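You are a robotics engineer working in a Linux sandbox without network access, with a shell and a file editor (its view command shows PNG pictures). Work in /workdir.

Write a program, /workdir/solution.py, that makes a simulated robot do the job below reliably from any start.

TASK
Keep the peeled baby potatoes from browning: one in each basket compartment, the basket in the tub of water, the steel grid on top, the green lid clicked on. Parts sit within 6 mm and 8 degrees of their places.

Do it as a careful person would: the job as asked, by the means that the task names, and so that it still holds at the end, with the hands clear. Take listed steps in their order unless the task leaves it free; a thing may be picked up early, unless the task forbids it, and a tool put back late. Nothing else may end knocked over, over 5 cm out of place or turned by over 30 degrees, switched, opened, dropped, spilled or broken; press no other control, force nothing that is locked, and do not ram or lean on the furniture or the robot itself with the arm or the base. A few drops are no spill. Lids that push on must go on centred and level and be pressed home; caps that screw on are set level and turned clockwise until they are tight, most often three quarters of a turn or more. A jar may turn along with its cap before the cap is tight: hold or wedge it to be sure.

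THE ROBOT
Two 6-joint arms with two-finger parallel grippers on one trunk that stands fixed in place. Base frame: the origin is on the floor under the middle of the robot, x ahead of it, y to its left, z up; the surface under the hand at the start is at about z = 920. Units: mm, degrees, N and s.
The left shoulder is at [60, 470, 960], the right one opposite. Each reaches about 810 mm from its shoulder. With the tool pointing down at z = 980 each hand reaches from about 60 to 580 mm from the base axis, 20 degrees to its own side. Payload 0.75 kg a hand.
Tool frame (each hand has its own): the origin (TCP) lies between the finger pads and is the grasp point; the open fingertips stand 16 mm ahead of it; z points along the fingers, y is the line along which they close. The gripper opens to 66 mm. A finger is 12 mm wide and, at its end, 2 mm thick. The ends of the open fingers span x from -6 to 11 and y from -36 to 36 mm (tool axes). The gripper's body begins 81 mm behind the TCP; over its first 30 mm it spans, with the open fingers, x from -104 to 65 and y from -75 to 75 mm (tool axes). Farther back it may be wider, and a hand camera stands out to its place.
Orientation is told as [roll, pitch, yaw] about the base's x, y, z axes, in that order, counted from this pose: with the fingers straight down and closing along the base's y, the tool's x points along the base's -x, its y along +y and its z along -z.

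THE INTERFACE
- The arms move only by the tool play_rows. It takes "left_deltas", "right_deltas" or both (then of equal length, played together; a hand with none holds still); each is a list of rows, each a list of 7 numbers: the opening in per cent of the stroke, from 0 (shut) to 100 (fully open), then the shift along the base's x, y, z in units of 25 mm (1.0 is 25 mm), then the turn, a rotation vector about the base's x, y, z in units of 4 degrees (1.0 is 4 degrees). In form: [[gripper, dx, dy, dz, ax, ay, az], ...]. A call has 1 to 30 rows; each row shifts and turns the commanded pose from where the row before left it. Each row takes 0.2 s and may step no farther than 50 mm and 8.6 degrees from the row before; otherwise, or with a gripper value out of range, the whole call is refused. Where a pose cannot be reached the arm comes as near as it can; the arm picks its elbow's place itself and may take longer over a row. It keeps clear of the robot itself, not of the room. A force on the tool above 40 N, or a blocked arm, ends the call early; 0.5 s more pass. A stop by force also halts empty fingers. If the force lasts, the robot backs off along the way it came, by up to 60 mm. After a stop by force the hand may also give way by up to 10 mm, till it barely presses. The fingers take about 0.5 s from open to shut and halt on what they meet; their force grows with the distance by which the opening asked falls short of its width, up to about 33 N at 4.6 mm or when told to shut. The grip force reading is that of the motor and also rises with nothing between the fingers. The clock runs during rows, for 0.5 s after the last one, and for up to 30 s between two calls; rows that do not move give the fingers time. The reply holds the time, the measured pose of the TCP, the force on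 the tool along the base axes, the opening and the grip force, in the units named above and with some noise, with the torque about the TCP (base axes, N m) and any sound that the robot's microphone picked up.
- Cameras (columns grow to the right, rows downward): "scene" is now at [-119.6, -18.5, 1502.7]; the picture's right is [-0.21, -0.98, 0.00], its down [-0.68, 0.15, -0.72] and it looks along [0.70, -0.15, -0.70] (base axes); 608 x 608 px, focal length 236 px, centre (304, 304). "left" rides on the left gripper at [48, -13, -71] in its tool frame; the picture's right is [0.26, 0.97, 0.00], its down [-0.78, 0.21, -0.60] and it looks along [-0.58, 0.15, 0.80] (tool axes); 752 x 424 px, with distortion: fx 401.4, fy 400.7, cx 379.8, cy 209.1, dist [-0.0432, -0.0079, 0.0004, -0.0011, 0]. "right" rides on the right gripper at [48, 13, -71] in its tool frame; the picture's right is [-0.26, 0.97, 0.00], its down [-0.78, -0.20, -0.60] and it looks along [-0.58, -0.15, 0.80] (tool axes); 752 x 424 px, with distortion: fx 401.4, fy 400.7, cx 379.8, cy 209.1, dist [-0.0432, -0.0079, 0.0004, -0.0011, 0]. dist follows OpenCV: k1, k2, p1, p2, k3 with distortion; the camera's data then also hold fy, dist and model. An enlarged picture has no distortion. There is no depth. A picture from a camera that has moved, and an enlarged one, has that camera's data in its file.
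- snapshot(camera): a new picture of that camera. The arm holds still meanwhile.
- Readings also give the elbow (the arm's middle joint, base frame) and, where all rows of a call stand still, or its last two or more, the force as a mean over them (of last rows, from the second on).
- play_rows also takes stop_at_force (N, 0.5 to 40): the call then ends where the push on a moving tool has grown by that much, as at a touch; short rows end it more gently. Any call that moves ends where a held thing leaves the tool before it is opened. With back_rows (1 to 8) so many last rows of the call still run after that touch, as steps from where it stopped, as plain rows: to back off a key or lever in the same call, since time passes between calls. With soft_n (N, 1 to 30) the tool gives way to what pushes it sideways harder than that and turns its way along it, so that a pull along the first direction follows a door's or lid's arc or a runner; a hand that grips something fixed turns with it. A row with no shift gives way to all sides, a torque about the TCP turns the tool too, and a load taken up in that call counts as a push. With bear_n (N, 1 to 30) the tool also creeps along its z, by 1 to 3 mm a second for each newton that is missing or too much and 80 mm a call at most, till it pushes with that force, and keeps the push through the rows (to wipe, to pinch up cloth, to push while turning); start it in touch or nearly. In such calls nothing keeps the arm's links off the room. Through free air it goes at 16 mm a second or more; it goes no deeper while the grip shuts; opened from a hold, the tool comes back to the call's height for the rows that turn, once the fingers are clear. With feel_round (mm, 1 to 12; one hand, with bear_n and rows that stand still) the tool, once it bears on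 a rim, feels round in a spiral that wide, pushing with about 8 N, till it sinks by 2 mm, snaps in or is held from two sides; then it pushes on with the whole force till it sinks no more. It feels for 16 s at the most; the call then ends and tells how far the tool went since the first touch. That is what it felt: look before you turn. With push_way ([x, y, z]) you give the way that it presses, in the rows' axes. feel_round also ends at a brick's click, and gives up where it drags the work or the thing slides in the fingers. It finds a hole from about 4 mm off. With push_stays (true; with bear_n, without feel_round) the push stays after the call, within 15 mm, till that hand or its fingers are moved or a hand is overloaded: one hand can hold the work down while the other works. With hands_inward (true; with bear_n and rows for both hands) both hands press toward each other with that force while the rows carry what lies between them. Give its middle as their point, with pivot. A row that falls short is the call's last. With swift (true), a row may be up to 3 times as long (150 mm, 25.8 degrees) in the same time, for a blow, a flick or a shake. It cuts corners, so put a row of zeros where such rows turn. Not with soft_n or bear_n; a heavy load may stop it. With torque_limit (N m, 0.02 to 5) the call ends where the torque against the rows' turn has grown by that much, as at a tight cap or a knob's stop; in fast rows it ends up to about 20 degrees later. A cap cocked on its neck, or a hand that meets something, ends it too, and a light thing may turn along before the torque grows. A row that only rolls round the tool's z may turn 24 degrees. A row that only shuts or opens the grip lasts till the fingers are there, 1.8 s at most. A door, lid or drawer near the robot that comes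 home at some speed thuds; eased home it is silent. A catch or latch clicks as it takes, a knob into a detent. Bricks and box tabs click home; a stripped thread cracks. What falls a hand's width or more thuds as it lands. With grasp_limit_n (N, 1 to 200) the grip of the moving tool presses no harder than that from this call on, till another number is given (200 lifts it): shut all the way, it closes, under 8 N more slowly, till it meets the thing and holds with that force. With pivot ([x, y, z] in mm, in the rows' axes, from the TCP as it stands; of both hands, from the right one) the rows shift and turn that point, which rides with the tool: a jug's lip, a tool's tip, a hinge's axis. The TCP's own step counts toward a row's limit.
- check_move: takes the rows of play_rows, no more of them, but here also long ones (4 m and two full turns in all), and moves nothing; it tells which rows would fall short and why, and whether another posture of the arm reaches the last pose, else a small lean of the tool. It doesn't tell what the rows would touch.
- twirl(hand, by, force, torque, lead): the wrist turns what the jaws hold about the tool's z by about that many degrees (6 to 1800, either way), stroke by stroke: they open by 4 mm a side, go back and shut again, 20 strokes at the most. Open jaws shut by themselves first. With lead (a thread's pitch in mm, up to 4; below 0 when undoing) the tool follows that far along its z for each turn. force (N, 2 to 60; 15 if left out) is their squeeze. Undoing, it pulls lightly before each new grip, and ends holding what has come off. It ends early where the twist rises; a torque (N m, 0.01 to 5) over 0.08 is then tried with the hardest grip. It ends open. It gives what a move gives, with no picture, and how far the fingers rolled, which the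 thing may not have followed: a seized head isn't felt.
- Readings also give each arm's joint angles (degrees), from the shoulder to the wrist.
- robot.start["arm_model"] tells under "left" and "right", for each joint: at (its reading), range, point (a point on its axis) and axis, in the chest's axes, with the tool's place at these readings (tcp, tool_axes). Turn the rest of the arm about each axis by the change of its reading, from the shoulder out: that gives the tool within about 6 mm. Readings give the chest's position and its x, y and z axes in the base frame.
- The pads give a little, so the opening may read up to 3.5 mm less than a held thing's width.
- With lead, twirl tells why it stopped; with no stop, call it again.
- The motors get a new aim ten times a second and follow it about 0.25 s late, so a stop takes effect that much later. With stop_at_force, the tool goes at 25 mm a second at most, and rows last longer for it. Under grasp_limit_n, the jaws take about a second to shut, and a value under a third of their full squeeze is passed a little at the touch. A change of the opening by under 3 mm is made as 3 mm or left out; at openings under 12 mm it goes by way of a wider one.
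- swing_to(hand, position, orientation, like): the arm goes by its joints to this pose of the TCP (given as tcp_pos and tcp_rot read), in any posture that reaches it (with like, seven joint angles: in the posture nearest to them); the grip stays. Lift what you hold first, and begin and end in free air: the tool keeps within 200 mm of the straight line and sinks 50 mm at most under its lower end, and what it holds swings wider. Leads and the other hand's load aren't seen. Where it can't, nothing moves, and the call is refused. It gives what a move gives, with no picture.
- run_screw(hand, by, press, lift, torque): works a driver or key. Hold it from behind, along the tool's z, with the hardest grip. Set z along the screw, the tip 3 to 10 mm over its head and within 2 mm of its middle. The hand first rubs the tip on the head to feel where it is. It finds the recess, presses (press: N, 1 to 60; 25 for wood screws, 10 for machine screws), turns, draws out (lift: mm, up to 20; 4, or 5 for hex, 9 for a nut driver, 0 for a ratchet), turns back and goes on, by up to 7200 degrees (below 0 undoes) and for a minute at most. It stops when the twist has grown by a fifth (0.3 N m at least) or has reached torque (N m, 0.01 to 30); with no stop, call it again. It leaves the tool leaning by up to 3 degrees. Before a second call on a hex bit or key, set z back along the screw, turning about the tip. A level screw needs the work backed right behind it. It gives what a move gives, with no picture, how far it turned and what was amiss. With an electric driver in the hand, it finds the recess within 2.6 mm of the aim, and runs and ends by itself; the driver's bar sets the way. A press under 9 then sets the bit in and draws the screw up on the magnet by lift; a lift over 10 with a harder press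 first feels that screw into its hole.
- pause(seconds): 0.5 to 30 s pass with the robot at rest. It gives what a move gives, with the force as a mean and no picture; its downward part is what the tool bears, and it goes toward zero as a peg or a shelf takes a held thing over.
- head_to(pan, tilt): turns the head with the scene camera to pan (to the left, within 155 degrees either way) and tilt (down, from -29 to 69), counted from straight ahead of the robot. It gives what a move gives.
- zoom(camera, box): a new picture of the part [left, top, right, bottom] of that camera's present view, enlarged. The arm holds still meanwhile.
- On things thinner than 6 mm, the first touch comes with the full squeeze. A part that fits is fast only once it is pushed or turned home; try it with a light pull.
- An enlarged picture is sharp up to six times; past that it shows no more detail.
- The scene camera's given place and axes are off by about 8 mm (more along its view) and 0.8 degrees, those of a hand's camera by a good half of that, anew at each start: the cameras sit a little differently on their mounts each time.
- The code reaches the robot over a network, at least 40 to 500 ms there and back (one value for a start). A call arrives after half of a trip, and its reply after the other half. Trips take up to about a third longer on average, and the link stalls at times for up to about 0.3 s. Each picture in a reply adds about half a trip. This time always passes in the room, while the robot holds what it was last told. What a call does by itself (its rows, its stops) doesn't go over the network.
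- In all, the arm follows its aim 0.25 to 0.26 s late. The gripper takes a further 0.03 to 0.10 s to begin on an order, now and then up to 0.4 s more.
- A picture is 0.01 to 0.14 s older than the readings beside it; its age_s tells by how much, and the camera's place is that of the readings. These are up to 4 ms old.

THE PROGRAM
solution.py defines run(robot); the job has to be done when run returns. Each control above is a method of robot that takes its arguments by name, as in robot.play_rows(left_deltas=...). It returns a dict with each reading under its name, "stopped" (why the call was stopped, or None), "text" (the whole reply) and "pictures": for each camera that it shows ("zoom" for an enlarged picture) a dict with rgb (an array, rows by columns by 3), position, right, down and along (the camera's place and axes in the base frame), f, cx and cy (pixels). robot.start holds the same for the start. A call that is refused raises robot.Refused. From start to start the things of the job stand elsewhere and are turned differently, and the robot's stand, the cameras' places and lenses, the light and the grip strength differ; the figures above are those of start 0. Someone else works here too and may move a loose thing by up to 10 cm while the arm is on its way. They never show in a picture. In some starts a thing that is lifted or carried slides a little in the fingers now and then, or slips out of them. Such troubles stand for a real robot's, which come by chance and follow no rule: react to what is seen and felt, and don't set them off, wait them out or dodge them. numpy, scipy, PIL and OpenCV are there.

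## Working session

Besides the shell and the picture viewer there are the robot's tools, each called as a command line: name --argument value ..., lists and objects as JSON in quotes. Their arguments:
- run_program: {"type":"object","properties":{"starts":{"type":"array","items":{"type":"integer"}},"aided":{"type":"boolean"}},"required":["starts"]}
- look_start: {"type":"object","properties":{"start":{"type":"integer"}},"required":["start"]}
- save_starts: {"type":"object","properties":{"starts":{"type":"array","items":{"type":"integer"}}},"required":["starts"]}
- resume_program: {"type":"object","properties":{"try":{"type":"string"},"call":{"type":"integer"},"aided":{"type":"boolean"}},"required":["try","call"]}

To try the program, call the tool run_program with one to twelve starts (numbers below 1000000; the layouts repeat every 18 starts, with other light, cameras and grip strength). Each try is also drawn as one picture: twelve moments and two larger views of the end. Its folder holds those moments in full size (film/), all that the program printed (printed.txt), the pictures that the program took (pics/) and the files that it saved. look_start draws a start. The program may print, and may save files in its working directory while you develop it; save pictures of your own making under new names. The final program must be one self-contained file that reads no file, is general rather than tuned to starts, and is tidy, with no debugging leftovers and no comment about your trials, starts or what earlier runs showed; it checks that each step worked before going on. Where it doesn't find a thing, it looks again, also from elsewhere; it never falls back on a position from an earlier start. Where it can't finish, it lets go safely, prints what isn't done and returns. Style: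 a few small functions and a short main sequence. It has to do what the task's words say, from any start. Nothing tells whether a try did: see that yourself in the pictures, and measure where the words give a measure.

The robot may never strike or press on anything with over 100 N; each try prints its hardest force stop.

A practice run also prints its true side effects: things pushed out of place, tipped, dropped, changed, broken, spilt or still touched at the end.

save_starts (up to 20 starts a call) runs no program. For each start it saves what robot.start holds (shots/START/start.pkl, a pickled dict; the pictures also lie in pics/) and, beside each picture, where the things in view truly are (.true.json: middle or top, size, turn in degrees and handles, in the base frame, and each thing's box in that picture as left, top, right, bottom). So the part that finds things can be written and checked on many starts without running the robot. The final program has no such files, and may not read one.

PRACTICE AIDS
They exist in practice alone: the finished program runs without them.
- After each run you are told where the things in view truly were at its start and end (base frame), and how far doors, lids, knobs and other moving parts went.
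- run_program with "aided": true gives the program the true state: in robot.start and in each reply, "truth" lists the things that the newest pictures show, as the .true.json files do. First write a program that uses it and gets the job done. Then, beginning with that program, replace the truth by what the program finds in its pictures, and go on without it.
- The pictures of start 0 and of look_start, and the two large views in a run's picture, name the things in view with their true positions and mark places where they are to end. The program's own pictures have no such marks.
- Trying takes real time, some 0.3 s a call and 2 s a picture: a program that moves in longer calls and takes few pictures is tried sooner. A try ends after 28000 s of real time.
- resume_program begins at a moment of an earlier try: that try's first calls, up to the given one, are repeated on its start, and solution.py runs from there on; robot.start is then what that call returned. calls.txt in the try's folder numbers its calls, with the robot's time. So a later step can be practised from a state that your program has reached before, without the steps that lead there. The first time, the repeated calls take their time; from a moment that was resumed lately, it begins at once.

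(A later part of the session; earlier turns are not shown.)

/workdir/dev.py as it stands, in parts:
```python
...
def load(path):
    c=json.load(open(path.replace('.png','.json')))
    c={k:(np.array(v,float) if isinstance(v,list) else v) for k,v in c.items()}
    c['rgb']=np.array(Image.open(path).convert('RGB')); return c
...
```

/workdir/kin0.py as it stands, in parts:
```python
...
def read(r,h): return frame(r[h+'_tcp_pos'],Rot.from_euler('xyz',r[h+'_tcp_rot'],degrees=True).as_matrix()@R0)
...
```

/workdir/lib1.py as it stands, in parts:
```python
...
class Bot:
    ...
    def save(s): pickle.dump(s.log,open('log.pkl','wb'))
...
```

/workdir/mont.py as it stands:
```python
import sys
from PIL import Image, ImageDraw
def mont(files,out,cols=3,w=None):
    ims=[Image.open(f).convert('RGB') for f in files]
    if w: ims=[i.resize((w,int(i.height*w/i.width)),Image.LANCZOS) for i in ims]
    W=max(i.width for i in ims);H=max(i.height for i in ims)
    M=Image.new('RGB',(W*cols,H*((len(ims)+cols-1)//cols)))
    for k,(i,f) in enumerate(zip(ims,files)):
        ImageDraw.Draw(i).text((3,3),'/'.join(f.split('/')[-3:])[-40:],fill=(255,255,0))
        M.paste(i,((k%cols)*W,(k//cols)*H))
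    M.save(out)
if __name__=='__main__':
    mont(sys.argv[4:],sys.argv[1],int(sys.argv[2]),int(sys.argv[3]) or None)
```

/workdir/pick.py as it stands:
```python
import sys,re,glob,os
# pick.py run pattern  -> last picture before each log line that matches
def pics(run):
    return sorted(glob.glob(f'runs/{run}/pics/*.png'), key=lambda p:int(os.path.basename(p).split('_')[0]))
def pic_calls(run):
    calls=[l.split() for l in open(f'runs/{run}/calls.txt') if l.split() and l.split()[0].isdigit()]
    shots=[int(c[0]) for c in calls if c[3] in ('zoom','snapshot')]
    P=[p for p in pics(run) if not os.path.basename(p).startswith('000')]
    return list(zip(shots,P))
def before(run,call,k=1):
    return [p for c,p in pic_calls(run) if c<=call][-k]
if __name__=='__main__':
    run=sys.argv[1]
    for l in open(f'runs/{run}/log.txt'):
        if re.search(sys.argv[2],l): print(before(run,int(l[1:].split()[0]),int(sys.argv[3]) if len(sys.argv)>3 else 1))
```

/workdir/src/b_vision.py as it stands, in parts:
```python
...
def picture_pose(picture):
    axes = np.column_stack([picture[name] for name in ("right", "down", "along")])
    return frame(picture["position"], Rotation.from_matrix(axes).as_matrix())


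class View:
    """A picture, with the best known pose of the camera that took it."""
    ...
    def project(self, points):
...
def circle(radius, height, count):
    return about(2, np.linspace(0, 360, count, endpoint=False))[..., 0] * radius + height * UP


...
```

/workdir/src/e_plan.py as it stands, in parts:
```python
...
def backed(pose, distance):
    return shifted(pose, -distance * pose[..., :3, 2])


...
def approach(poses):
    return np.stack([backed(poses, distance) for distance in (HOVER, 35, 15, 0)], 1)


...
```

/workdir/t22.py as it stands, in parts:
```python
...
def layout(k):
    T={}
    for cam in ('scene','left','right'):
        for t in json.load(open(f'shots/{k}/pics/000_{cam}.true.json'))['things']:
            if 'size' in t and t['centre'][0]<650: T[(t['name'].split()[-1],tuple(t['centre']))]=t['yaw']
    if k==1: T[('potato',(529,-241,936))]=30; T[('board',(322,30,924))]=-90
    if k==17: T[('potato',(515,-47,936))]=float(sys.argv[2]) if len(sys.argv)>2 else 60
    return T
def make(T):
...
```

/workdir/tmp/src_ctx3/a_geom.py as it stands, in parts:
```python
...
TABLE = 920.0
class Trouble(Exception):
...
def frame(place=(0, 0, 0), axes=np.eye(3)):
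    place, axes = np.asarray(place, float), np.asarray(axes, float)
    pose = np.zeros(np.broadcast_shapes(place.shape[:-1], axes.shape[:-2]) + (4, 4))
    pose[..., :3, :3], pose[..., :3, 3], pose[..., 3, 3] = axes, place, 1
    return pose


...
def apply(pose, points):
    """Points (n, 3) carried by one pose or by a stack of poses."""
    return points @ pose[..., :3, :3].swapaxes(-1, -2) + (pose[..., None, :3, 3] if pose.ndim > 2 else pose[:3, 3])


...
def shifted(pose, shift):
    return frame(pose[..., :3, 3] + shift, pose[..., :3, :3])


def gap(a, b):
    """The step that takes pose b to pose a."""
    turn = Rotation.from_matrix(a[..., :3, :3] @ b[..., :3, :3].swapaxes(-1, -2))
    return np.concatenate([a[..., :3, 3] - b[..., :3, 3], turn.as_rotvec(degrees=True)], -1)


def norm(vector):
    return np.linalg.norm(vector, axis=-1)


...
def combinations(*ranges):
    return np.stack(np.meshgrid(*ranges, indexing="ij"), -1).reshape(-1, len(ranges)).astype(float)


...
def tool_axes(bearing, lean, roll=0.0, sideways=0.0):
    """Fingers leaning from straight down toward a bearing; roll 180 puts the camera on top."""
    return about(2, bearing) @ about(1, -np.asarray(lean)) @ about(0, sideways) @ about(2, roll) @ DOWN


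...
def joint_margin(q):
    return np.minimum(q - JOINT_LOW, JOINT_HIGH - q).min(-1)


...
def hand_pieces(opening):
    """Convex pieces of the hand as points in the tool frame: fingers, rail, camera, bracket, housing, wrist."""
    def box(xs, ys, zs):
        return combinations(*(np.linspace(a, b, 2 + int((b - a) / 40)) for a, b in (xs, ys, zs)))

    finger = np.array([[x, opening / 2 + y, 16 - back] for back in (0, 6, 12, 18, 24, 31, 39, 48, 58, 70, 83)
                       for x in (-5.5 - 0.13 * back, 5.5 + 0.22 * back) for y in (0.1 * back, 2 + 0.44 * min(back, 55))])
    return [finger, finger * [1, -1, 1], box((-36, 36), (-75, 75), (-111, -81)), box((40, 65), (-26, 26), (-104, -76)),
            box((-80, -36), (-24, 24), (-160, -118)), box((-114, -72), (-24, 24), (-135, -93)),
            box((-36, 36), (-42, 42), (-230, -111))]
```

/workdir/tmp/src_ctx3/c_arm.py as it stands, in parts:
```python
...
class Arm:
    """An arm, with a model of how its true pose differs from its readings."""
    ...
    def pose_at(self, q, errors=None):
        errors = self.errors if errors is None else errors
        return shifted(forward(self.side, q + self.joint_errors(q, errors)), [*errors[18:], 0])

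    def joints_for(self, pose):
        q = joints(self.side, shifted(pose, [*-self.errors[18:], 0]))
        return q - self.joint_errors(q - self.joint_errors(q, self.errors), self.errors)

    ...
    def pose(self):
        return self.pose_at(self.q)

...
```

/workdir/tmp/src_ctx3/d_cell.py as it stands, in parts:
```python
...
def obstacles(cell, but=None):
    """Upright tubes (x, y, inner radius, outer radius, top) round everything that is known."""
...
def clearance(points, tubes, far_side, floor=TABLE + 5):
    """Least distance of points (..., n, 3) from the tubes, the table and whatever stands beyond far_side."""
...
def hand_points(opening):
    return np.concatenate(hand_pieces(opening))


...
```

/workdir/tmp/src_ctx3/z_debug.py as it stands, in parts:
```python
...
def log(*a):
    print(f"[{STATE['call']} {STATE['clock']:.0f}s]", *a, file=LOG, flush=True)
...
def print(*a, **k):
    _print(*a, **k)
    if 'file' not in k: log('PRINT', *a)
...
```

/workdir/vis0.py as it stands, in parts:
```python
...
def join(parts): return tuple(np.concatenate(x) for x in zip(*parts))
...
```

View /workdir/tmp/m.png

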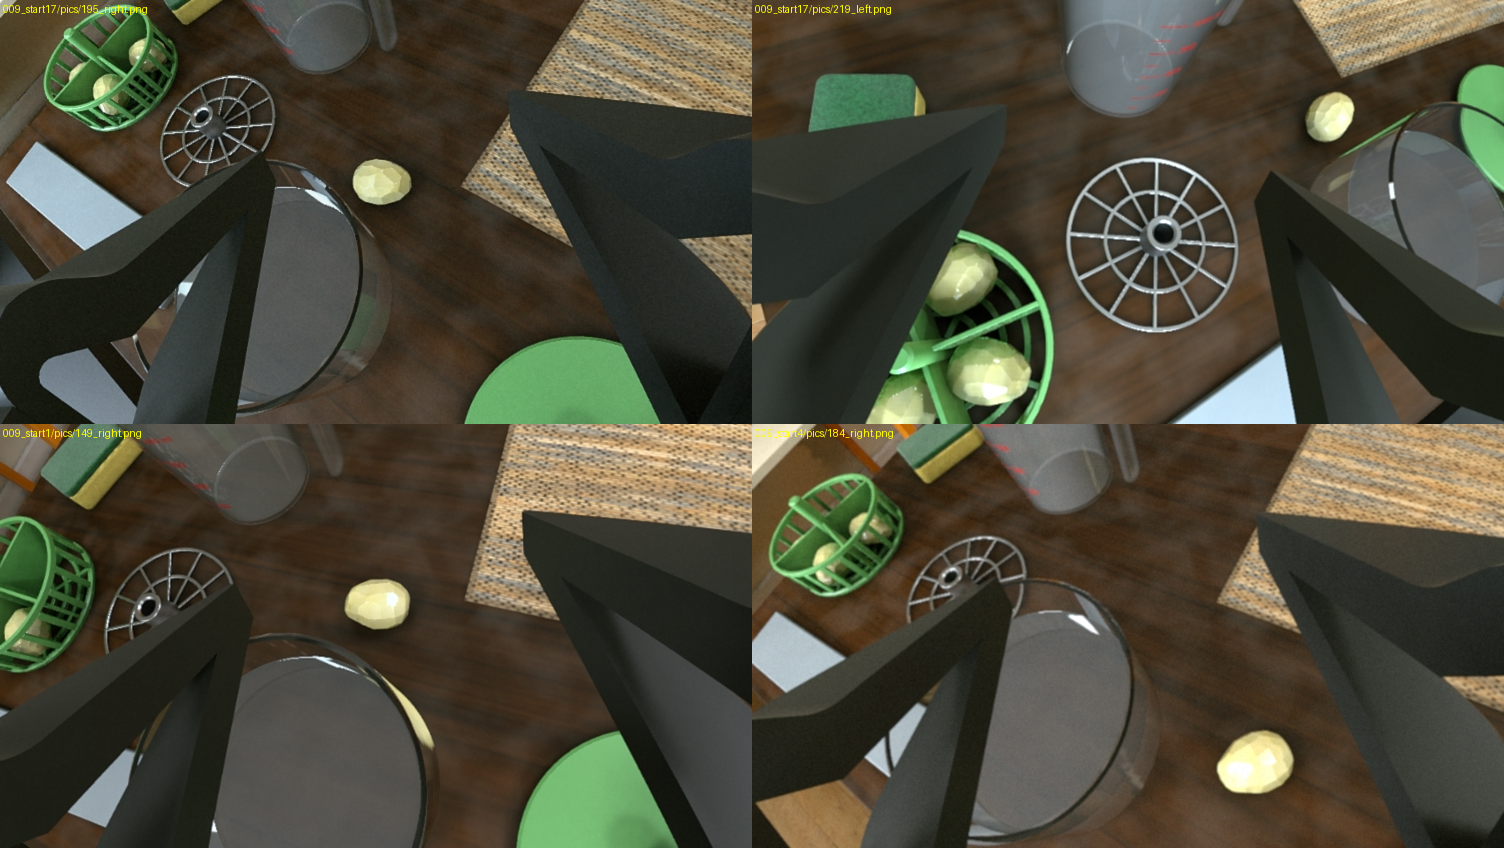

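```bash
cd /workdir; python3 mont.py tmp/m.png 3 600 $(python3 pick.py 009_start14 "line_up" | head -4) $(python3 pick.py 009_start14 "look_again basket" | sed -n '4p;6p') ; ls runs/00[2-5]*/pics | grep -c zoom; python3 - <<'E'
from PIL import Image
ims=[Image.open(f'/workdir/runs/009_start{k}/pics/000_scene.png') for k in (5,14)]
E
```

```text
56
```

View /workdir/tmp/m.png

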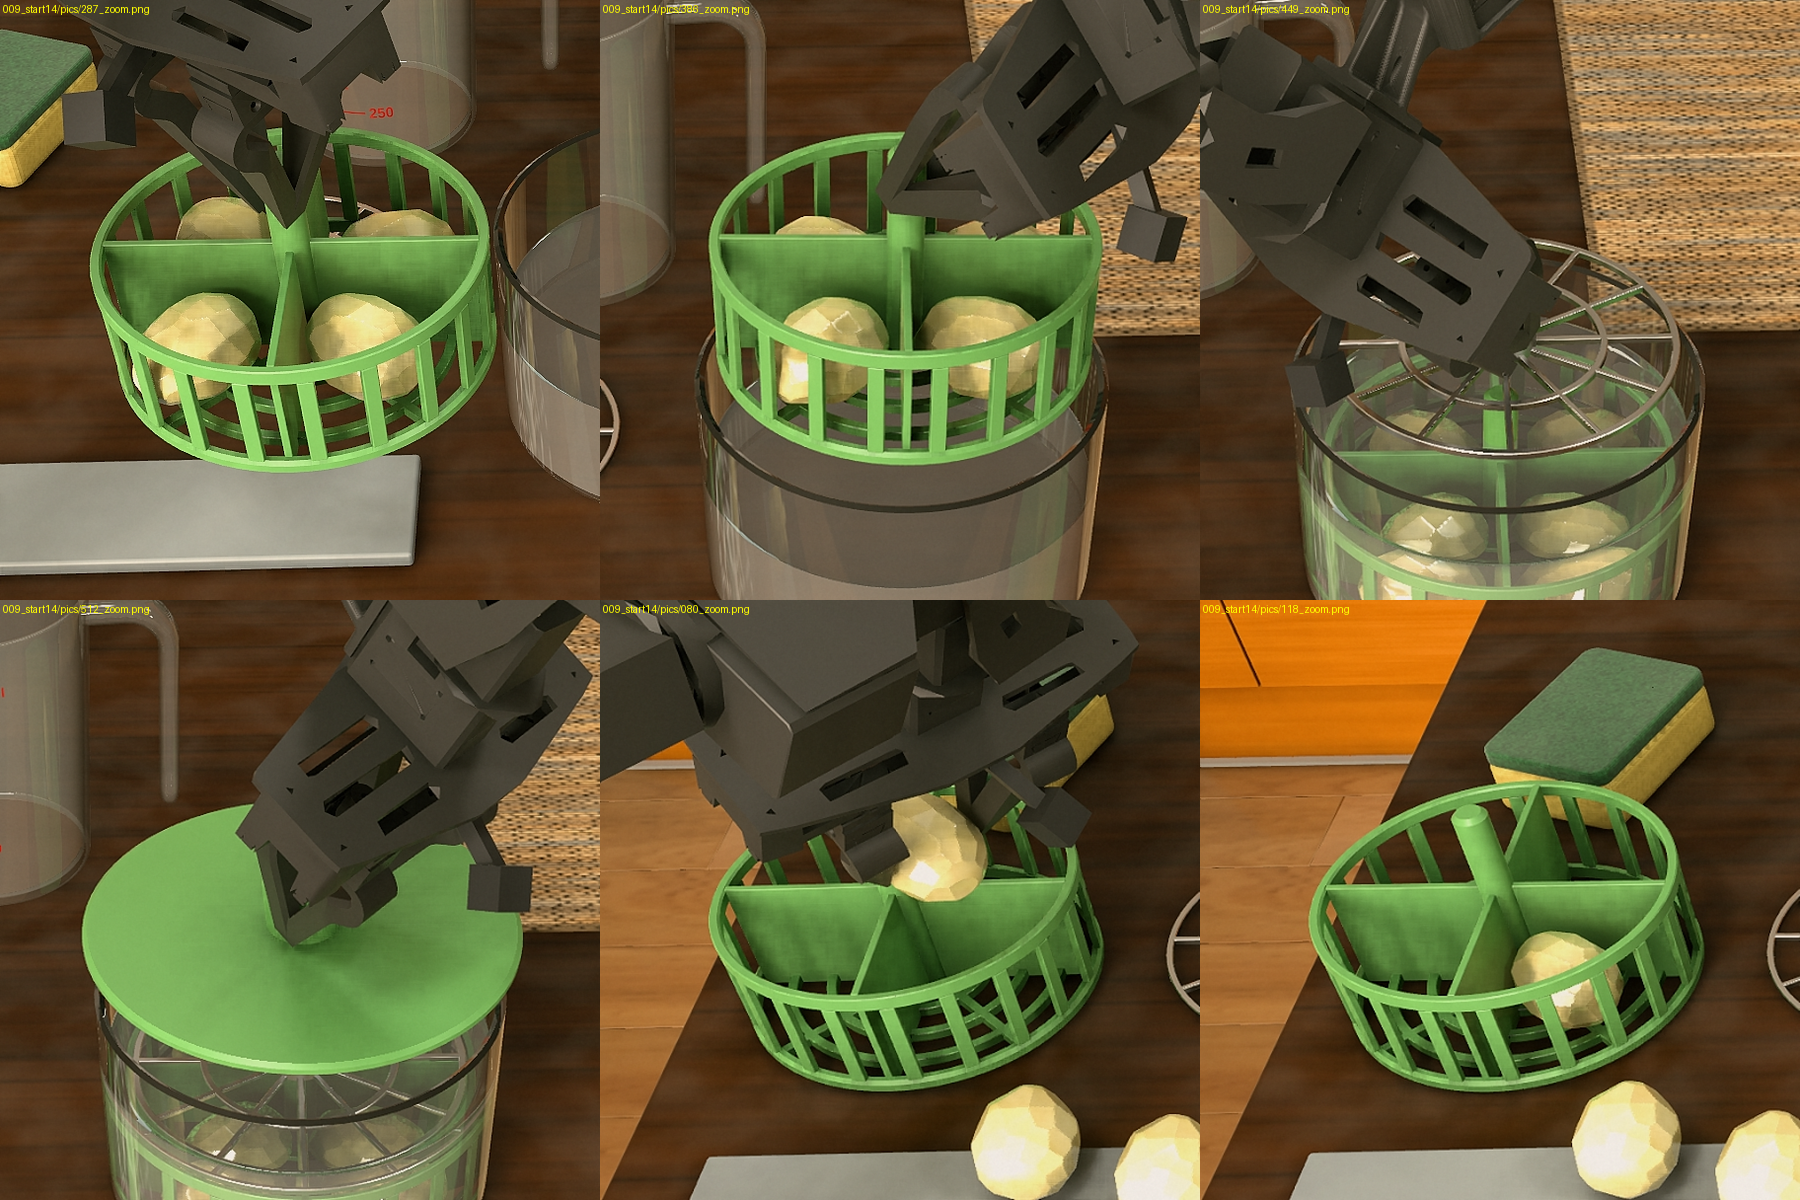

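```bash
cd /workdir; cat > t23.py <<'E'
exec(''.join(open(f'src/{n}.py').read() for n in ('a_geom','b_vision','c_arm','d_cell')))
import pickle,re,sys
from dev import load
from pick import pic_calls
from PIL import Image
from scipy.spatial import ConvexHull
from mont import mont
def state(run,path):
    L=open(f'runs/{run}/log.txt').read().splitlines()
    scene=np.array(eval([l for l in L if ' SCENE ' in l][0].split(' SCENE ')[1].split(' (')[0]))
    errs=[np.array(re.search(r'calibrate \[(.*?)\]',l).group(1).split(),float) for l in L if re.search(r'\] calibrate \[',l)]
    call=[c for c,p in pic_calls(run) if p.endswith(path)][0]
    l=[l for l in L if re.search(r'\] (glide|swing) ',l) and int(l[1:].split()[0])<=call][-1]
    side=l.split()[3]
    m=re.search(r'\[([-0-9. ]*)\] lean (\S+) to (\S+) x (\S+)',l); p=np.array(m.group(1).split(),float); lean,to,xh=map(float,m.groups()[1:])
    z=np.array([np.sin(np.radians(lean))*np.cos(np.radians(to)),np.sin(np.radians(lean))*np.sin(np.radians(to)),-np.cos(np.radians(lean))])
    x=np.array([np.cos(np.radians(xh)),np.sin(np.radians(xh)),0]); x[2]=-(x@z)/z[2]; x/=norm(x)
    pic=load(f'runs/{run}/pics/{path}'); return pic,View(pic,scene@picture_pose(pic)),frame(p,np.c_[x,np.cross(z,x),z]),side
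fs=[]
for k,(run,path,w) in enumerate([('009_start14','287_zoom.png',13),('009_start14','386_zoom.png',13),('009_start14','449_zoom.png',25),('009_start14','512_zoom.png',31),('009_start14','080_zoom.png',38),('009_start14','150_zoom.png',38)][:5]):
    pic,v,T,side=state(run,path); im=cv2.resize(np.clip(pic['rgb']*1.6,0,255).astype(np.uint8),None,fx=2,fy=2)
    for piece,col in zip(hand_pieces(w),[(255,0,0),(255,0,0),(0,255,255),(255,255,0),(255,0,255),(0,0,255),(255,255,255),(255,128,0)]):
        for p in v.project(apply(T,piece)): cv2.circle(im,tuple(int(x) for x in p*2+0.5),2,col,-1)
    cam=apply(T,np.array([48,-13 if side=='left' else 13,-71.])); cv2.circle(im,tuple(int(x) for x in v.project(cam)*2),6,(0,255,0),-1)
    Image.fromarray(im).save(f'tmp/h{k}.png'); fs.append(f'tmp/h{k}.png')
mont(fs[:4],'tmp/m.png',2,900)
E
python3 - <<'E'
s=open('/workdir/src/a_geom.py').read()
s=s.replace('''        return combinations(*(np.linspace(a, b, 2 + int((b - a) / 40)) for a, b in (xs, ys, zs)))
''','''        points = combinations(*(np.linspace(a, b, 2 + int((b - a) / 14)) for a, b in (xs, ys, zs)))
        return points[((points == points.min(0)) | (points == points.max(0))).sum(1) > 1]
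''')
open('/workdir/src/a_geom.py','w').write(s)
E
python3 t23.py
```

```text
(no output)
```

View /workdir/tmp/m.png

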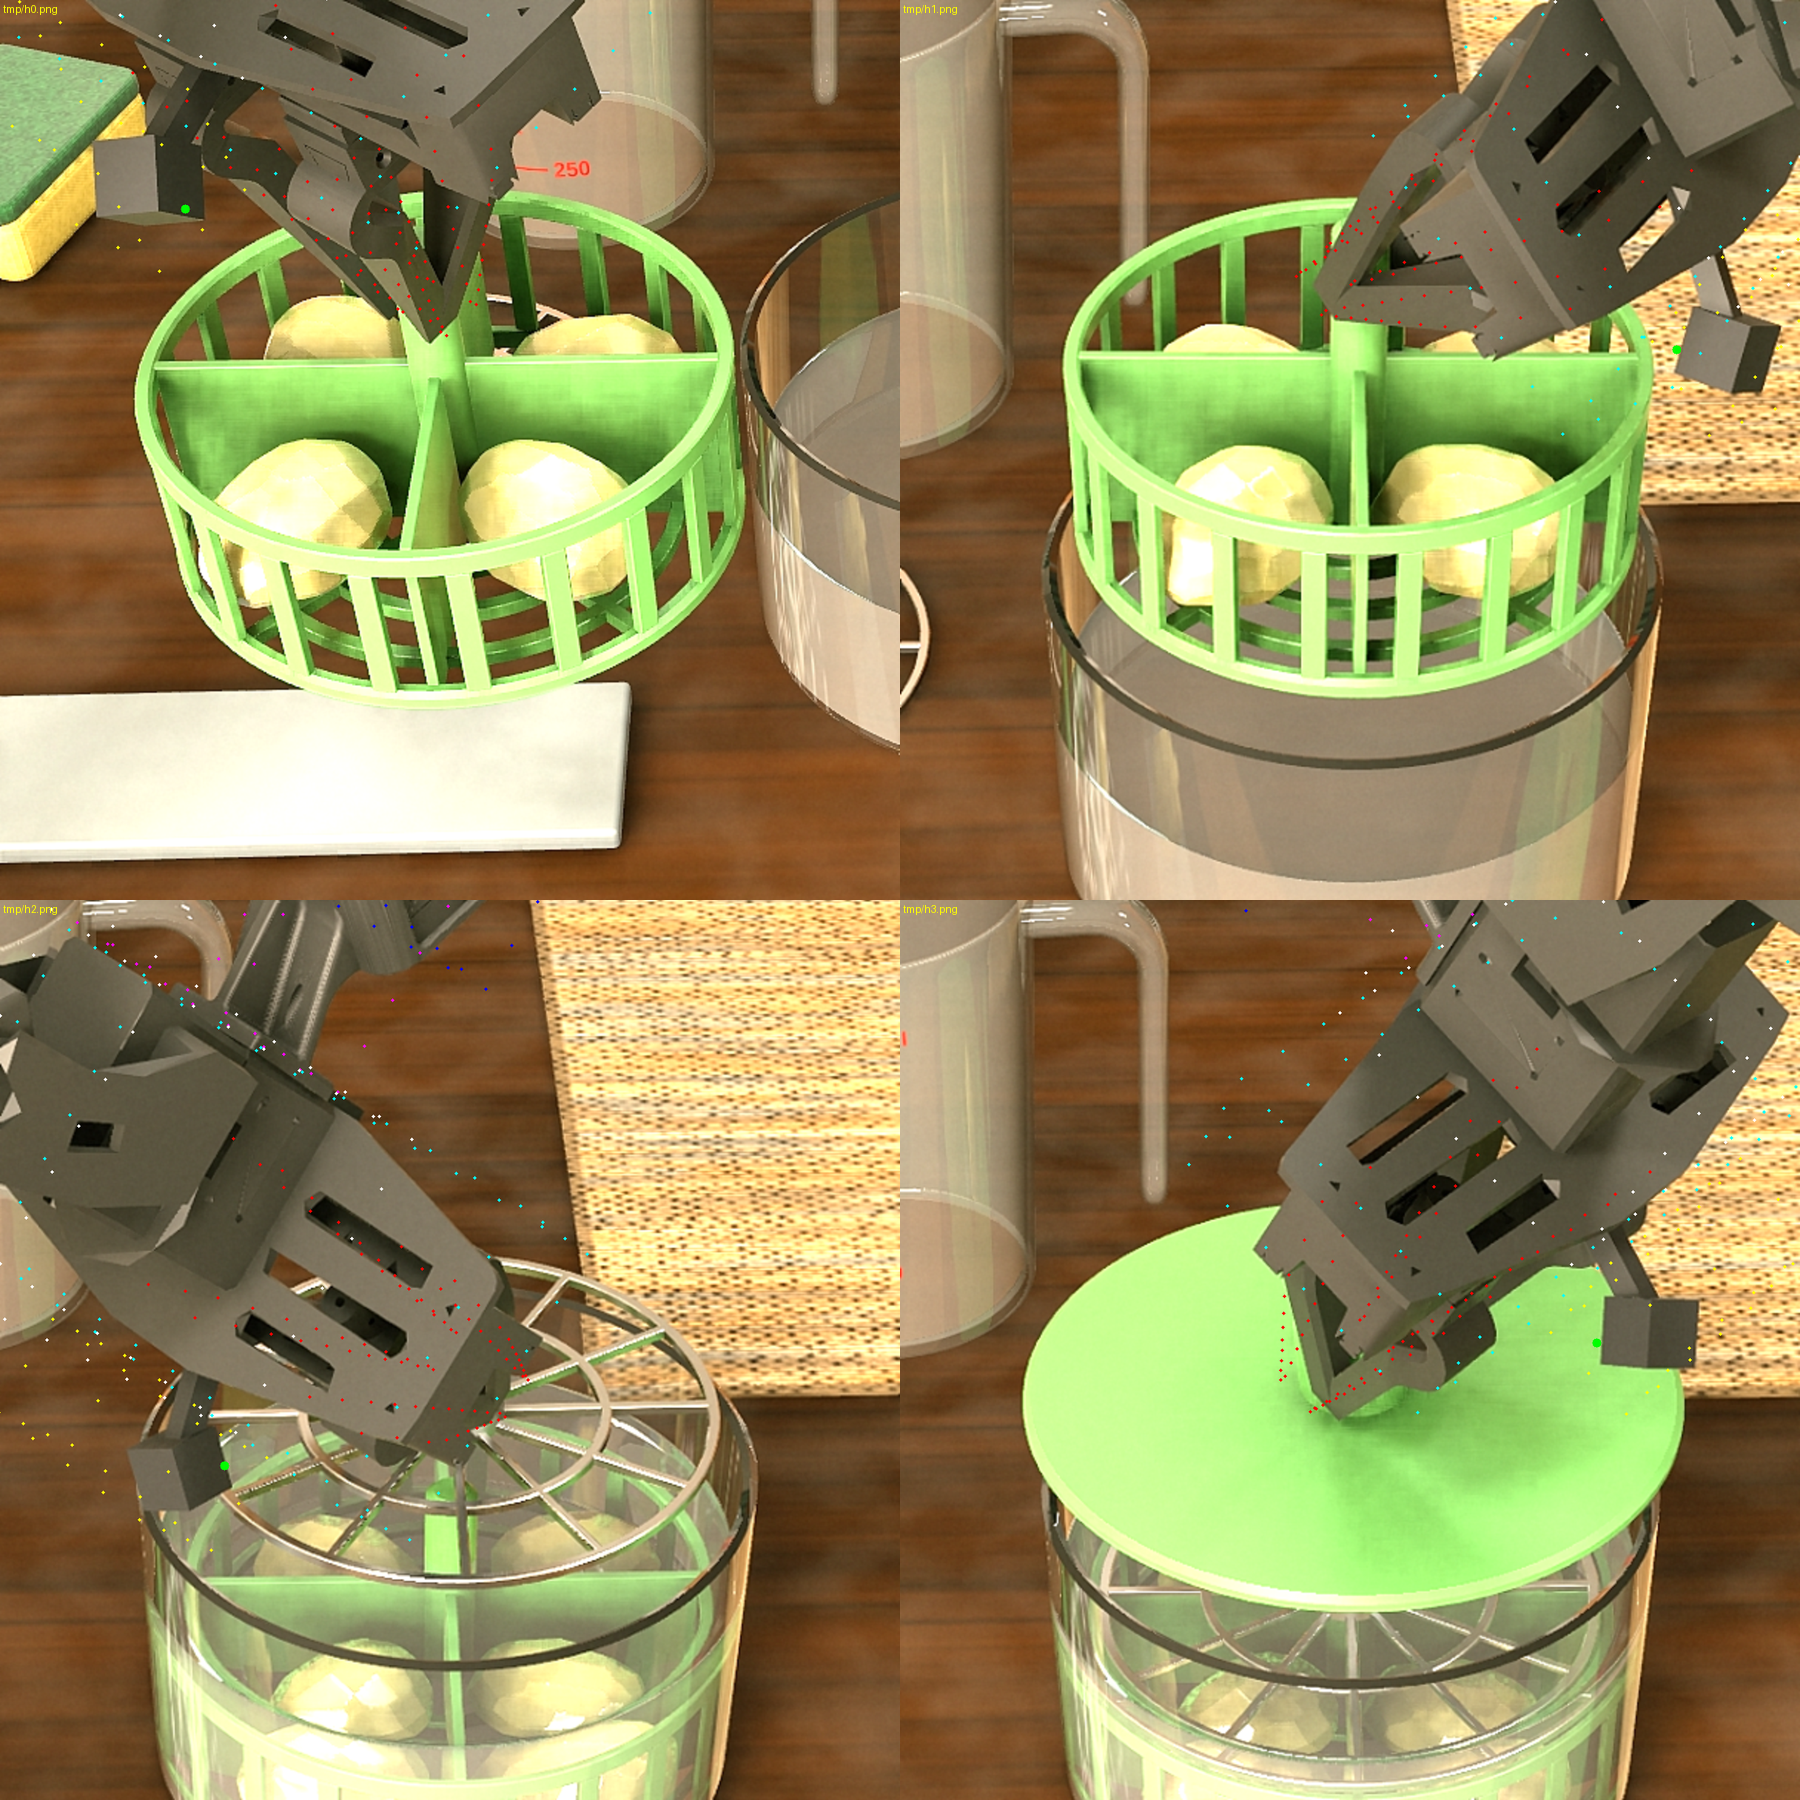

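```bash
cd /workdir; sed -n '1,12p;228,234p' runs/009_start14/calls.txt | cut -c1-200; grep -n "settle\|line_up\|sight" runs/009_start14/log.txt | awk -F'[][ ]' '$2>244 && $2<254' | cut -c1-200
```

```text
1 4.6 s play_rows
2 4.7 s zoom
3 4.9 s zoom
4 6.4 s zoom
5 7.8 s zoom
6 9.9 s zoom
7 11.1 s zoom
8 16.0 s play_rows
9 16.1 s snapshot
10 21.2 s play_rows
11 21.3 s snapshot
12 26.2 s play_rows
228 369.2 s play_rows
229 370.6 s play_rows
230 372.0 s play_rows
231 373.4 s play_rows
232 374.8 s play_rows
233 376.3 s play_rows
234 377.7 s play_rows
216:[246 393s] settle left miss [ 0.   0.9 -0.3 -0.1  0.  -0. ] lead [ 0.   0.  -1.   0.5  0.  -0. ] (3 calls 6.2s)
217:[247 393s] sight basket match 0.35 [ 403.7  112.3 1033.3] tilt 0.6 yaw -0 off [ 1.4 -0.2 -1.  -0.  -0.6 -0.3] sd [1.1 0.5 0.9 0.2 0.2] truth [(411, 109, 1076, 1)] (0 calls 0.3s)
218:[251 398s] settle left miss [-0.2 -0.4  1.2 -0.2 -0.  -0.1] lead [-0.4  0.2 -1.9  0.7  0.7 -0.1] (4 calls 8.0s)
219:[252 398s] sight basket match 0.36 [ 402.4  113.9 1033. ] tilt 0.1 yaw -0 off [ 0.   0.1  0.2 -0.  -0.   0. ] sd [1.1 0.5 0.9 0.2 0.2] truth [(410, 110, 1076, 0)] (0 calls 0.2s)
220:[252 398s] line_up miss [-0.1 -0.6  1.  -0.1 -0.  -0.1] (9 calls 18.0s)
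```

```bash
cd /workdir; cat > t24.py <<'E'
exec(open('t23.py').read().split('fs=[]')[0])
def exact(run,path):
    """tool pose at the picture, from the servo record, shifted so that it agrees with the seen part"""
    pic,v,T,side=state(run,path)
    L=open(f'runs/{run}/log.txt').read().splitlines()
    errs=[np.array(re.search(r'calibrate \[(.*?)\]',l).group(1).split(),float) for l in L if re.search(r'\] calibrate \[',l)]
    class R: start=pickle.load(open('shots/0/start.pkl','rb'))
    arm=Arm(R,side); arm.errors=errs[side=='right']
    S=pickle.load(open(f'runs/{run}/servo.pkl','rb'))
    call=[c for c,p in pic_calls(run) if p.endswith(path)][0]
    calls=[l.split() for l in open(f'runs/{run}/calls.txt') if l.split()[0].isdigit()]
    n=sum(1 for c in calls if int(c[0])<call and c[3]=='play_rows')
    extra=sum(int(re.search(r'\((\d+) calls',l).group(1))-1 for l in L if '] swing' in l and int(l[1:].split()[0])<call)+sum(1 for l in L if 'STOPPED' in l and int(l[1:].split()[0])<call)
    P=arm.pose_at(S[n-extra-1][2]); print(gap(P,T).round(1))
    return pic,v,P,side
if __name__=='__main__':
  fs=[]
  for k,(run,path,w) in enumerate([('009_start14','287_zoom.png',13),('009_start14','386_zoom.png',13),('009_start14','449_zoom.png',25),('009_start14','512_zoom.png',31)]):
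    pic,v,T,side=exact(run,path); im=cv2.resize(np.clip(pic['rgb']*1.6,0,255).astype(np.uint8),None,fx=2,fy=2)
    for piece,col in zip(hand_pieces(w),[(255,0,0),(255,0,0),(0,255,255),(255,255,0),(255,0,255),(0,0,255),(255,255,255),(255,128,0)]):
        cv2.polylines(im,[cv2.convexHull((v.project(apply(T,piece))*2+0.5).astype(np.int32))],True,col,2)
    cam=apply(T,np.array([48,-13 if side=='left' else 13,-71.])); cv2.circle(im,tuple(int(x) for x in v.project(cam)*2),6,(0,255,0),-1)
    Image.fromarray(im).save(f'tmp/h{k}.png'); fs.append(f'tmp/h{k}.png')
  mont(fs[:4],'tmp/m.png',2,800)
E
python3 t24.py
```

```text
[-1.6  1.2  2.1  0.2  0.3  0.2]
[ 0.2 -1.7 -0.6  0.2 -0.  -1. ]
[-1.2  1.9  3.5 -1.1 -0.3 -0.3]
[-1.6 -4.2 -0.9 -0.1  0.4 -0.3]
```

View /workdir/tmp/m.png

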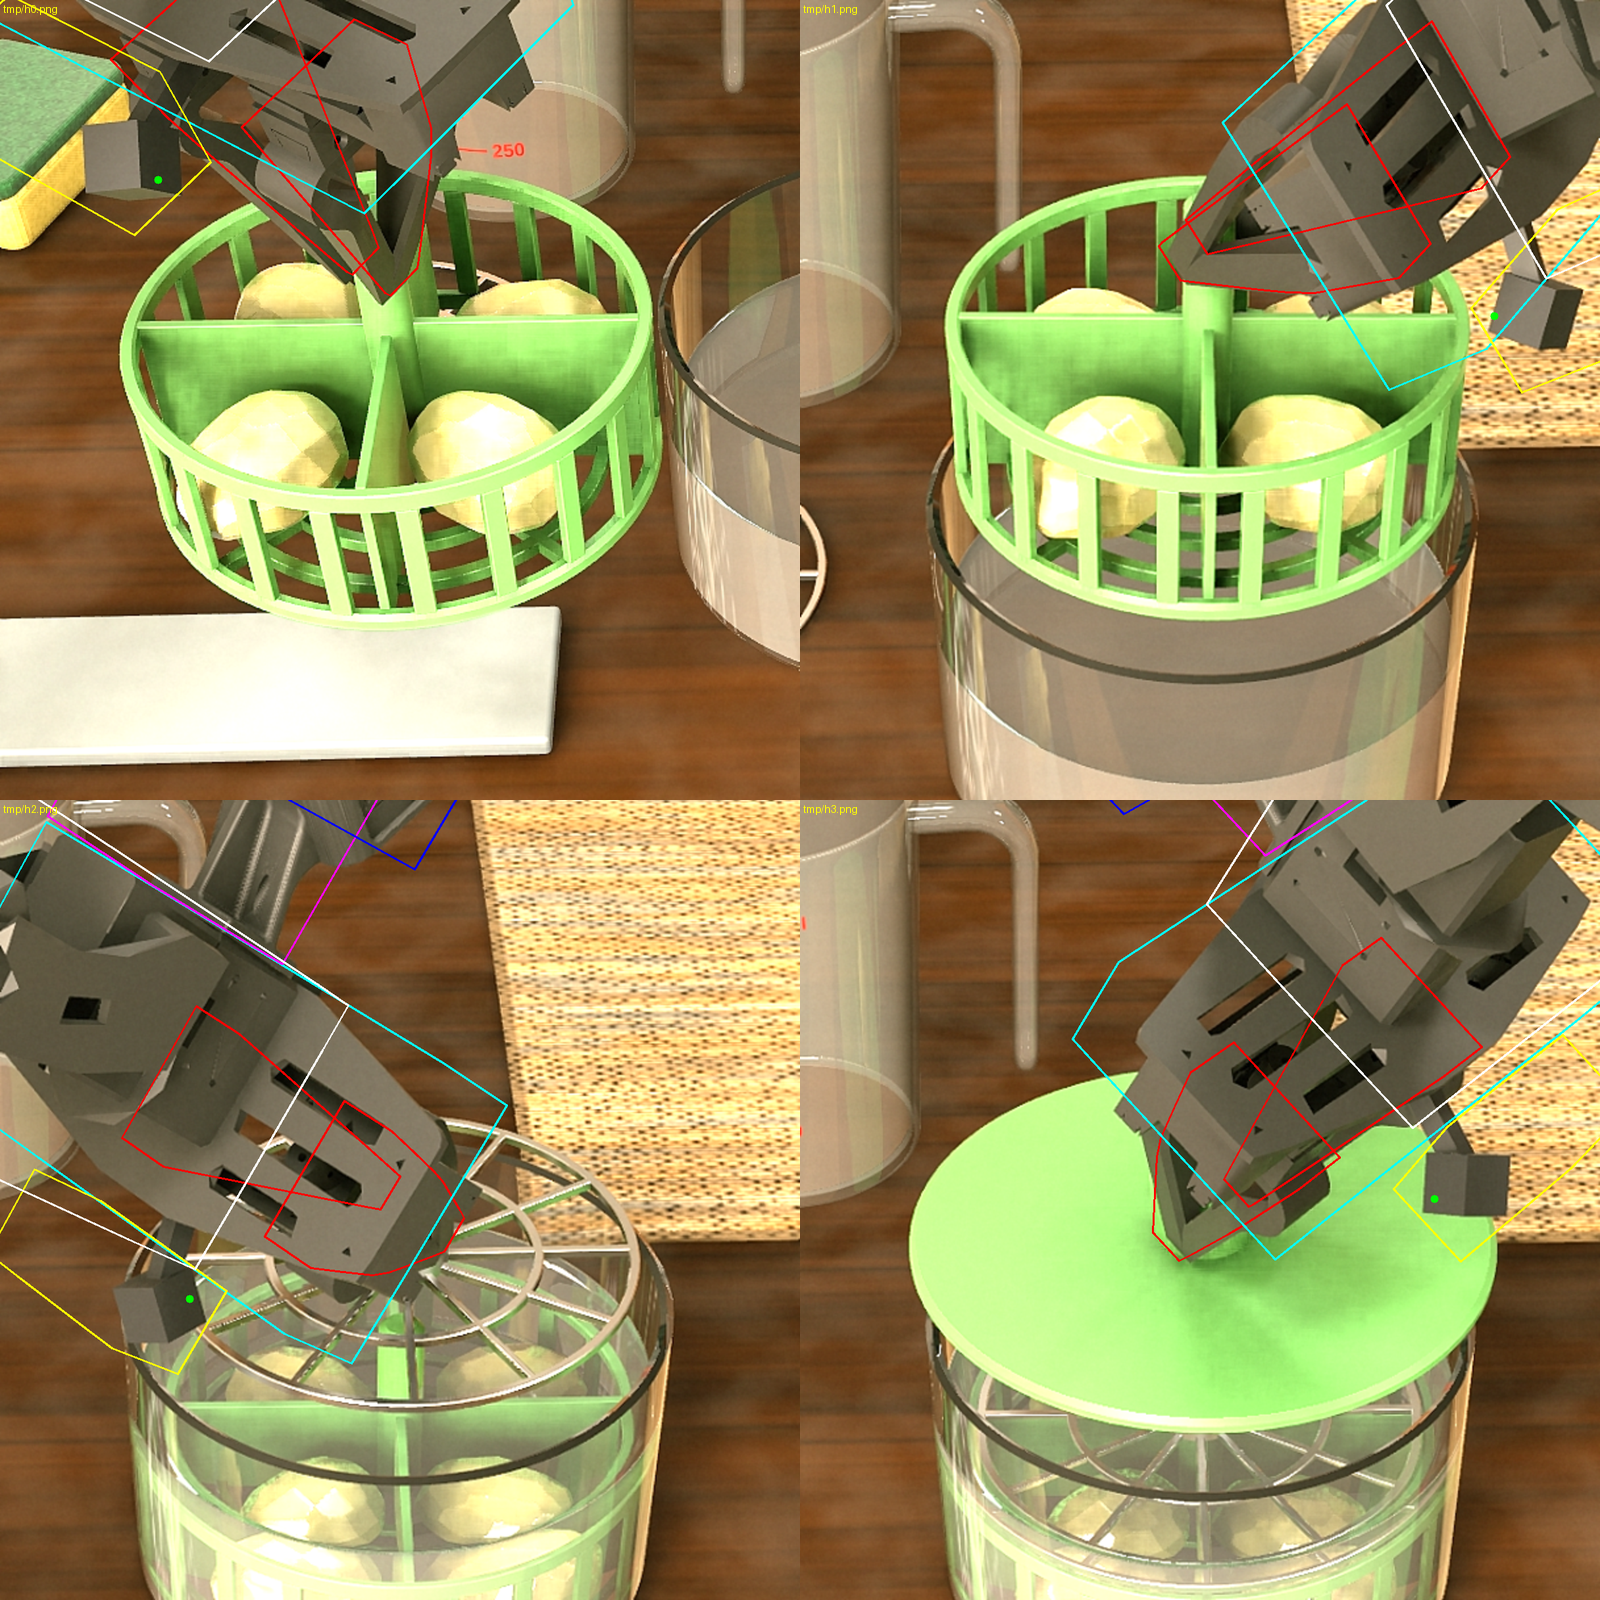

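```bash
cd /workdir; python3 - <<'E'
s=open('/workdir/src/a_geom.py').read()
i=s.index("    return [finger, finger * [1, -1, 1]"); j=s.index("box((-80, -36)")
s=s[:i]+'''    rail = box((-36, 36), (-75, 75), (-111, -81))
    rail[:, 0] *= np.interp(abs(rail[:, 1]), (25, 75), (1, 0.6))
    return [finger, finger * [1, -1, 1], rail, box((40, 65), (-26, 26), (-98, -66)),
            '''+s[j:]
open('/workdir/src/a_geom.py','w').write(s)
E
cat > t25.py <<'E'
import sys; sys.argv=['', '', '115']
exec(open('t22.py').read().split("if __name__")[0])
print(len(hand_points(40)))
cell=make(layout(17)); p=[q for q in cell.potatoes if q.pose[0,3]>500][0]; cell.potatoes=[p]
p=p._replace(pose=shifted(p.pose,[0,0,-3])); cell.potatoes=[p]
tubes=obstacles(cell,p)
A=combinations(range(-90,90,10),(0,180),range(-70,71,5),range(-36,37,6),(8,12))
for arm in cell.arms.values():
  for opening in (52,62):
    g=backed(frame(axes=tool_axes(A[:,0]+A[:,1],A[:,2],0,A[:,3])),A[:,4:5])
    P=approach(p.pose@g); q=arm.joints_for(P); m=joint_margin(q).min(1); ok=m>0
    room=np.full(len(A),-99.); idx=np.flatnonzero(ok)
    for part in np.array_split(idx,len(idx)//1000+1):
        room[part]=clearance(apply(P[part],hand_points(opening)),tubes,P[part][...,0,3]+85,TABLE).min(1)
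    good=np.flatnonzero(room>2); print(arm.side,opening,ok.sum(),len(good))
    cost=(A[:,0]/40)**2+(A[:,3]/20)**2+(A[:,2]/40)**2+np.maximum(7-room,0)**2/10+np.maximum(12-m,0)**2/40
    for k in good[np.argsort(cost[good])][:8]: print('  ',A[k],'room',room[k].round(1),'margin',m[k].round(1),'bend',q[k,:,2].min().round(),cost[k].round(1))
E
python3 t25.py
```

```text
368
left 52 3969 0
left 62 3969 0
right 52 7889 19
   [ 20.   0.  20. -18.  12.] room 4.4 margin 8.1 bend 36.0 2.4
   [ 20.   0.  25. -18.  12.] room 4.4 margin 7.1 bend 35.0 2.7
   [ 10.   0.  30. -18.  12.] room 2.8 margin 21.2 bend 50.0 3.2
   [ 10.   0.  35. -18.  12.] room 2.2 margin 20.7 bend 51.0 4.0
   [ 10.   0.  45. -24.  12.] room 3.5 margin 24.3 bend 64.0 4.0
   [ 50.   0. -15. -18.  12.] room 3.0 margin 25.0 bend 54.0 4.1
   [ 10.   0.  40. -24.  12.] room 2.6 margin 25.2 bend 63.0 4.4
   [ 20.   0.  35. -24.  12.] room 2.5 margin 20.4 bend 52.0 4.5
right 62 7889 5
   [ 20.   0.  20. -18.  12.] room 3.0 margin 8.1 bend 36.0 3.3
   [ 20.   0.  25. -18.  12.] room 3.0 margin 7.1 bend 35.0 3.7
   [ 10.   0.  35. -18.  12.] room 2.1 margin 20.7 bend 51.0 4.0
   [ 50.   0. -15. -18.  12.] room 3.0 margin 25.0 bend 54.0 4.1
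   [ 40.   0. -10. -18.  12.] room 2.0 margin 19.4 bend 47.0 4.4
```

```bash
cd /workdir; for k in 11 3 5; do echo "== $k"; awk '/line_up/{n=NR} {a[NR]=$0} END{for(i=n;i<=NR;i++)print a[i]}' runs/009_start$k/log.txt | grep -v -E "settle|swing|plan_press" | sed -E 's/ sd \[[^]]*\]//; s/\([0-9]+ calls.*//' | cut -c1-190; done
```

```text
== 11
[430 637s] line_up miss [-0.3  0.2 -0.6  0.1  0.   0.1] 
[433 641s] glide right [ 438.  -245.  1047.1] lean 0 to 114 x -40 miss [-0.5 -0.3  2.   0.2 -0.3  0. ] w 29.0 
[434 642s] TEXT heard: snap
[434 642s] grip right width 42.9 
[439 649s] glide right [ 439.2 -244.5 1109.2] lean 0 to 164 x -40 miss [-1.4 -1.  -0.2 -0.1  0.3 -0. ] w 42.9 
[441 656s] sight lid match 0.82 [ 439.3 -245.2 1014.3] tilt 0.1 yaw -0 off [ 0.3  0.1 -0.2  0.2 -0.2 -0. ] truth [(445, -240, 1032, 0)] 
[441 656s] look_again lid moved 0.3 [ 439.3 -245.2 1014.3] tilt 0.1 yaw -0 
[441 656s] PRINT Done: the potatoes are under water, under the grid and the lid.
[441 656s] RSS MB 257 cpu 37.108142195
== 3
[367 512s] line_up miss [ 0.3  0.6 -0.5 -0.5 -0.   0.2] 
[370 515s] glide right [ 437.2  -79.  1045.5] lean 12 to 49 x -130 miss [-0.9  0.2  0.3 -0.1  0.1 -0.1] w 28.6 
[371 516s] grip right width 42.6 
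[376 522s] glide right [ 428.9  -89.  1108.6] lean 12 to 49 x -130 miss [ 0.   0.  -0.3  0.  -0.  -0.2] w 42.6 
[378 528s] sight lid match 0.87 [ 438.1  -80.2 1013.7] tilt 0.0 yaw 0 off [-0.3 -0.2 -2.5 -0.1  0.1 -0. ] truth [(445, -90, 1032, 0)] 
[378 528s] look_again lid moved 2.5 [ 438.1  -80.2 1013.7] tilt 0.0 yaw 0 
[384 538s] glide right [ 434.6  -84.4 1072.8] lean 20 to 50 x -130 miss [ 0.4 -0.1  0.4  0.1  0.2  0.1] w 0.0 
[386 540s] glide right [ 434.6  -84.4 1064.8] lean 20 to 50 x -130 miss [-0.3 -0.7 -2.8 -0.4  0.1 -0. ] w 0.0 
[387 542s] press 5 N [ 434.9  -83.9 1067.4] lean 20 to 50 x -130 lead [-0.   0.8  0.1  0.1  0.6 -0.1] force [ 2.   1.2 12.6] 
[388 543s] press 9 N [ 434.7  -84.  1067.3] lean 21 to 50 x -130 lead [-0.1  1.3  0.4  0.1  0.9 -0. ] force [ 1.1 -0.4 13.9] 
[389 545s] TEXT heard: snap
[389 545s] press 13 N [ 434.3  -84.6 1066.7] lean 20 to 50 x -130 lead [ 0.1  1.8  0.9 -0.2  0.9  0.1] force [ 4.   3.4 22. ] 
[390 546s] press 0 N [ 434.3  -84.4 1066.8] lean 21 to 50 x -130 lead [-0.1  0.1 -0.1  0.1  0.2 -0.2] force [ 1.  -0.2  8.6] 
[395 552s] glide right [ 419.5 -101.9 1127.7] lean 21 to 50 x -130 miss [ 0.8 -0.2  0.3 -0.1 -0.1 -0.1] w 0.0 
[397 558s] sight lid match 0.88 [ 438.6  -79.9 1012.4] tilt 0.0 yaw 0 off [ 0.4  0.4 -1.3  0.  -0.  -0. ] truth [(445, -90, 1031, 0)] 
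[397 558s] look_again lid moved 1.4 [ 438.6  -79.9 1012.4] tilt 0.0 yaw 0 
[397 558s] PRINT Done: the potatoes are under water, under the grid and the lid.
[397 558s] RSS MB 254 cpu 33.081539011
== 5
[379 552s] line_up miss [-1.1  0.3  1.5 -0.3  0.6 -0.3] 
[382 556s] glide right [ 439.3   -1.  1046.4] lean 30 to 50 x -130 miss [-0.8 -0.7  2.7 -0.  -0.1  0. ] w 29.1 
[383 558s] grip right width 43.0 
[384 559s] TEXT heard: snap
[388 564s] glide right [ 420.2  -25.6 1100.1] lean 30 to 50 x -130 miss [-0.1  0.2  2.6  0.6 -0.4  0. ] w 43.1 
[390 570s] sight lid match 0.80 [ 441.     1.3 1014.6] tilt 0.0 yaw -0 off [-1.5 -0.7  0.7 -0.  -0.1  0. ] truth [(440, -1, 1032, 0)] 
[390 570s] look_again lid moved 1.8 [ 441.     1.3 1014.6] tilt 0.0 yaw -0 
[390 570s] PRINT Done: the potatoes are under water, under the grid and the lid.
[390 570s] RSS MB 253 cpu 32.049697132
```

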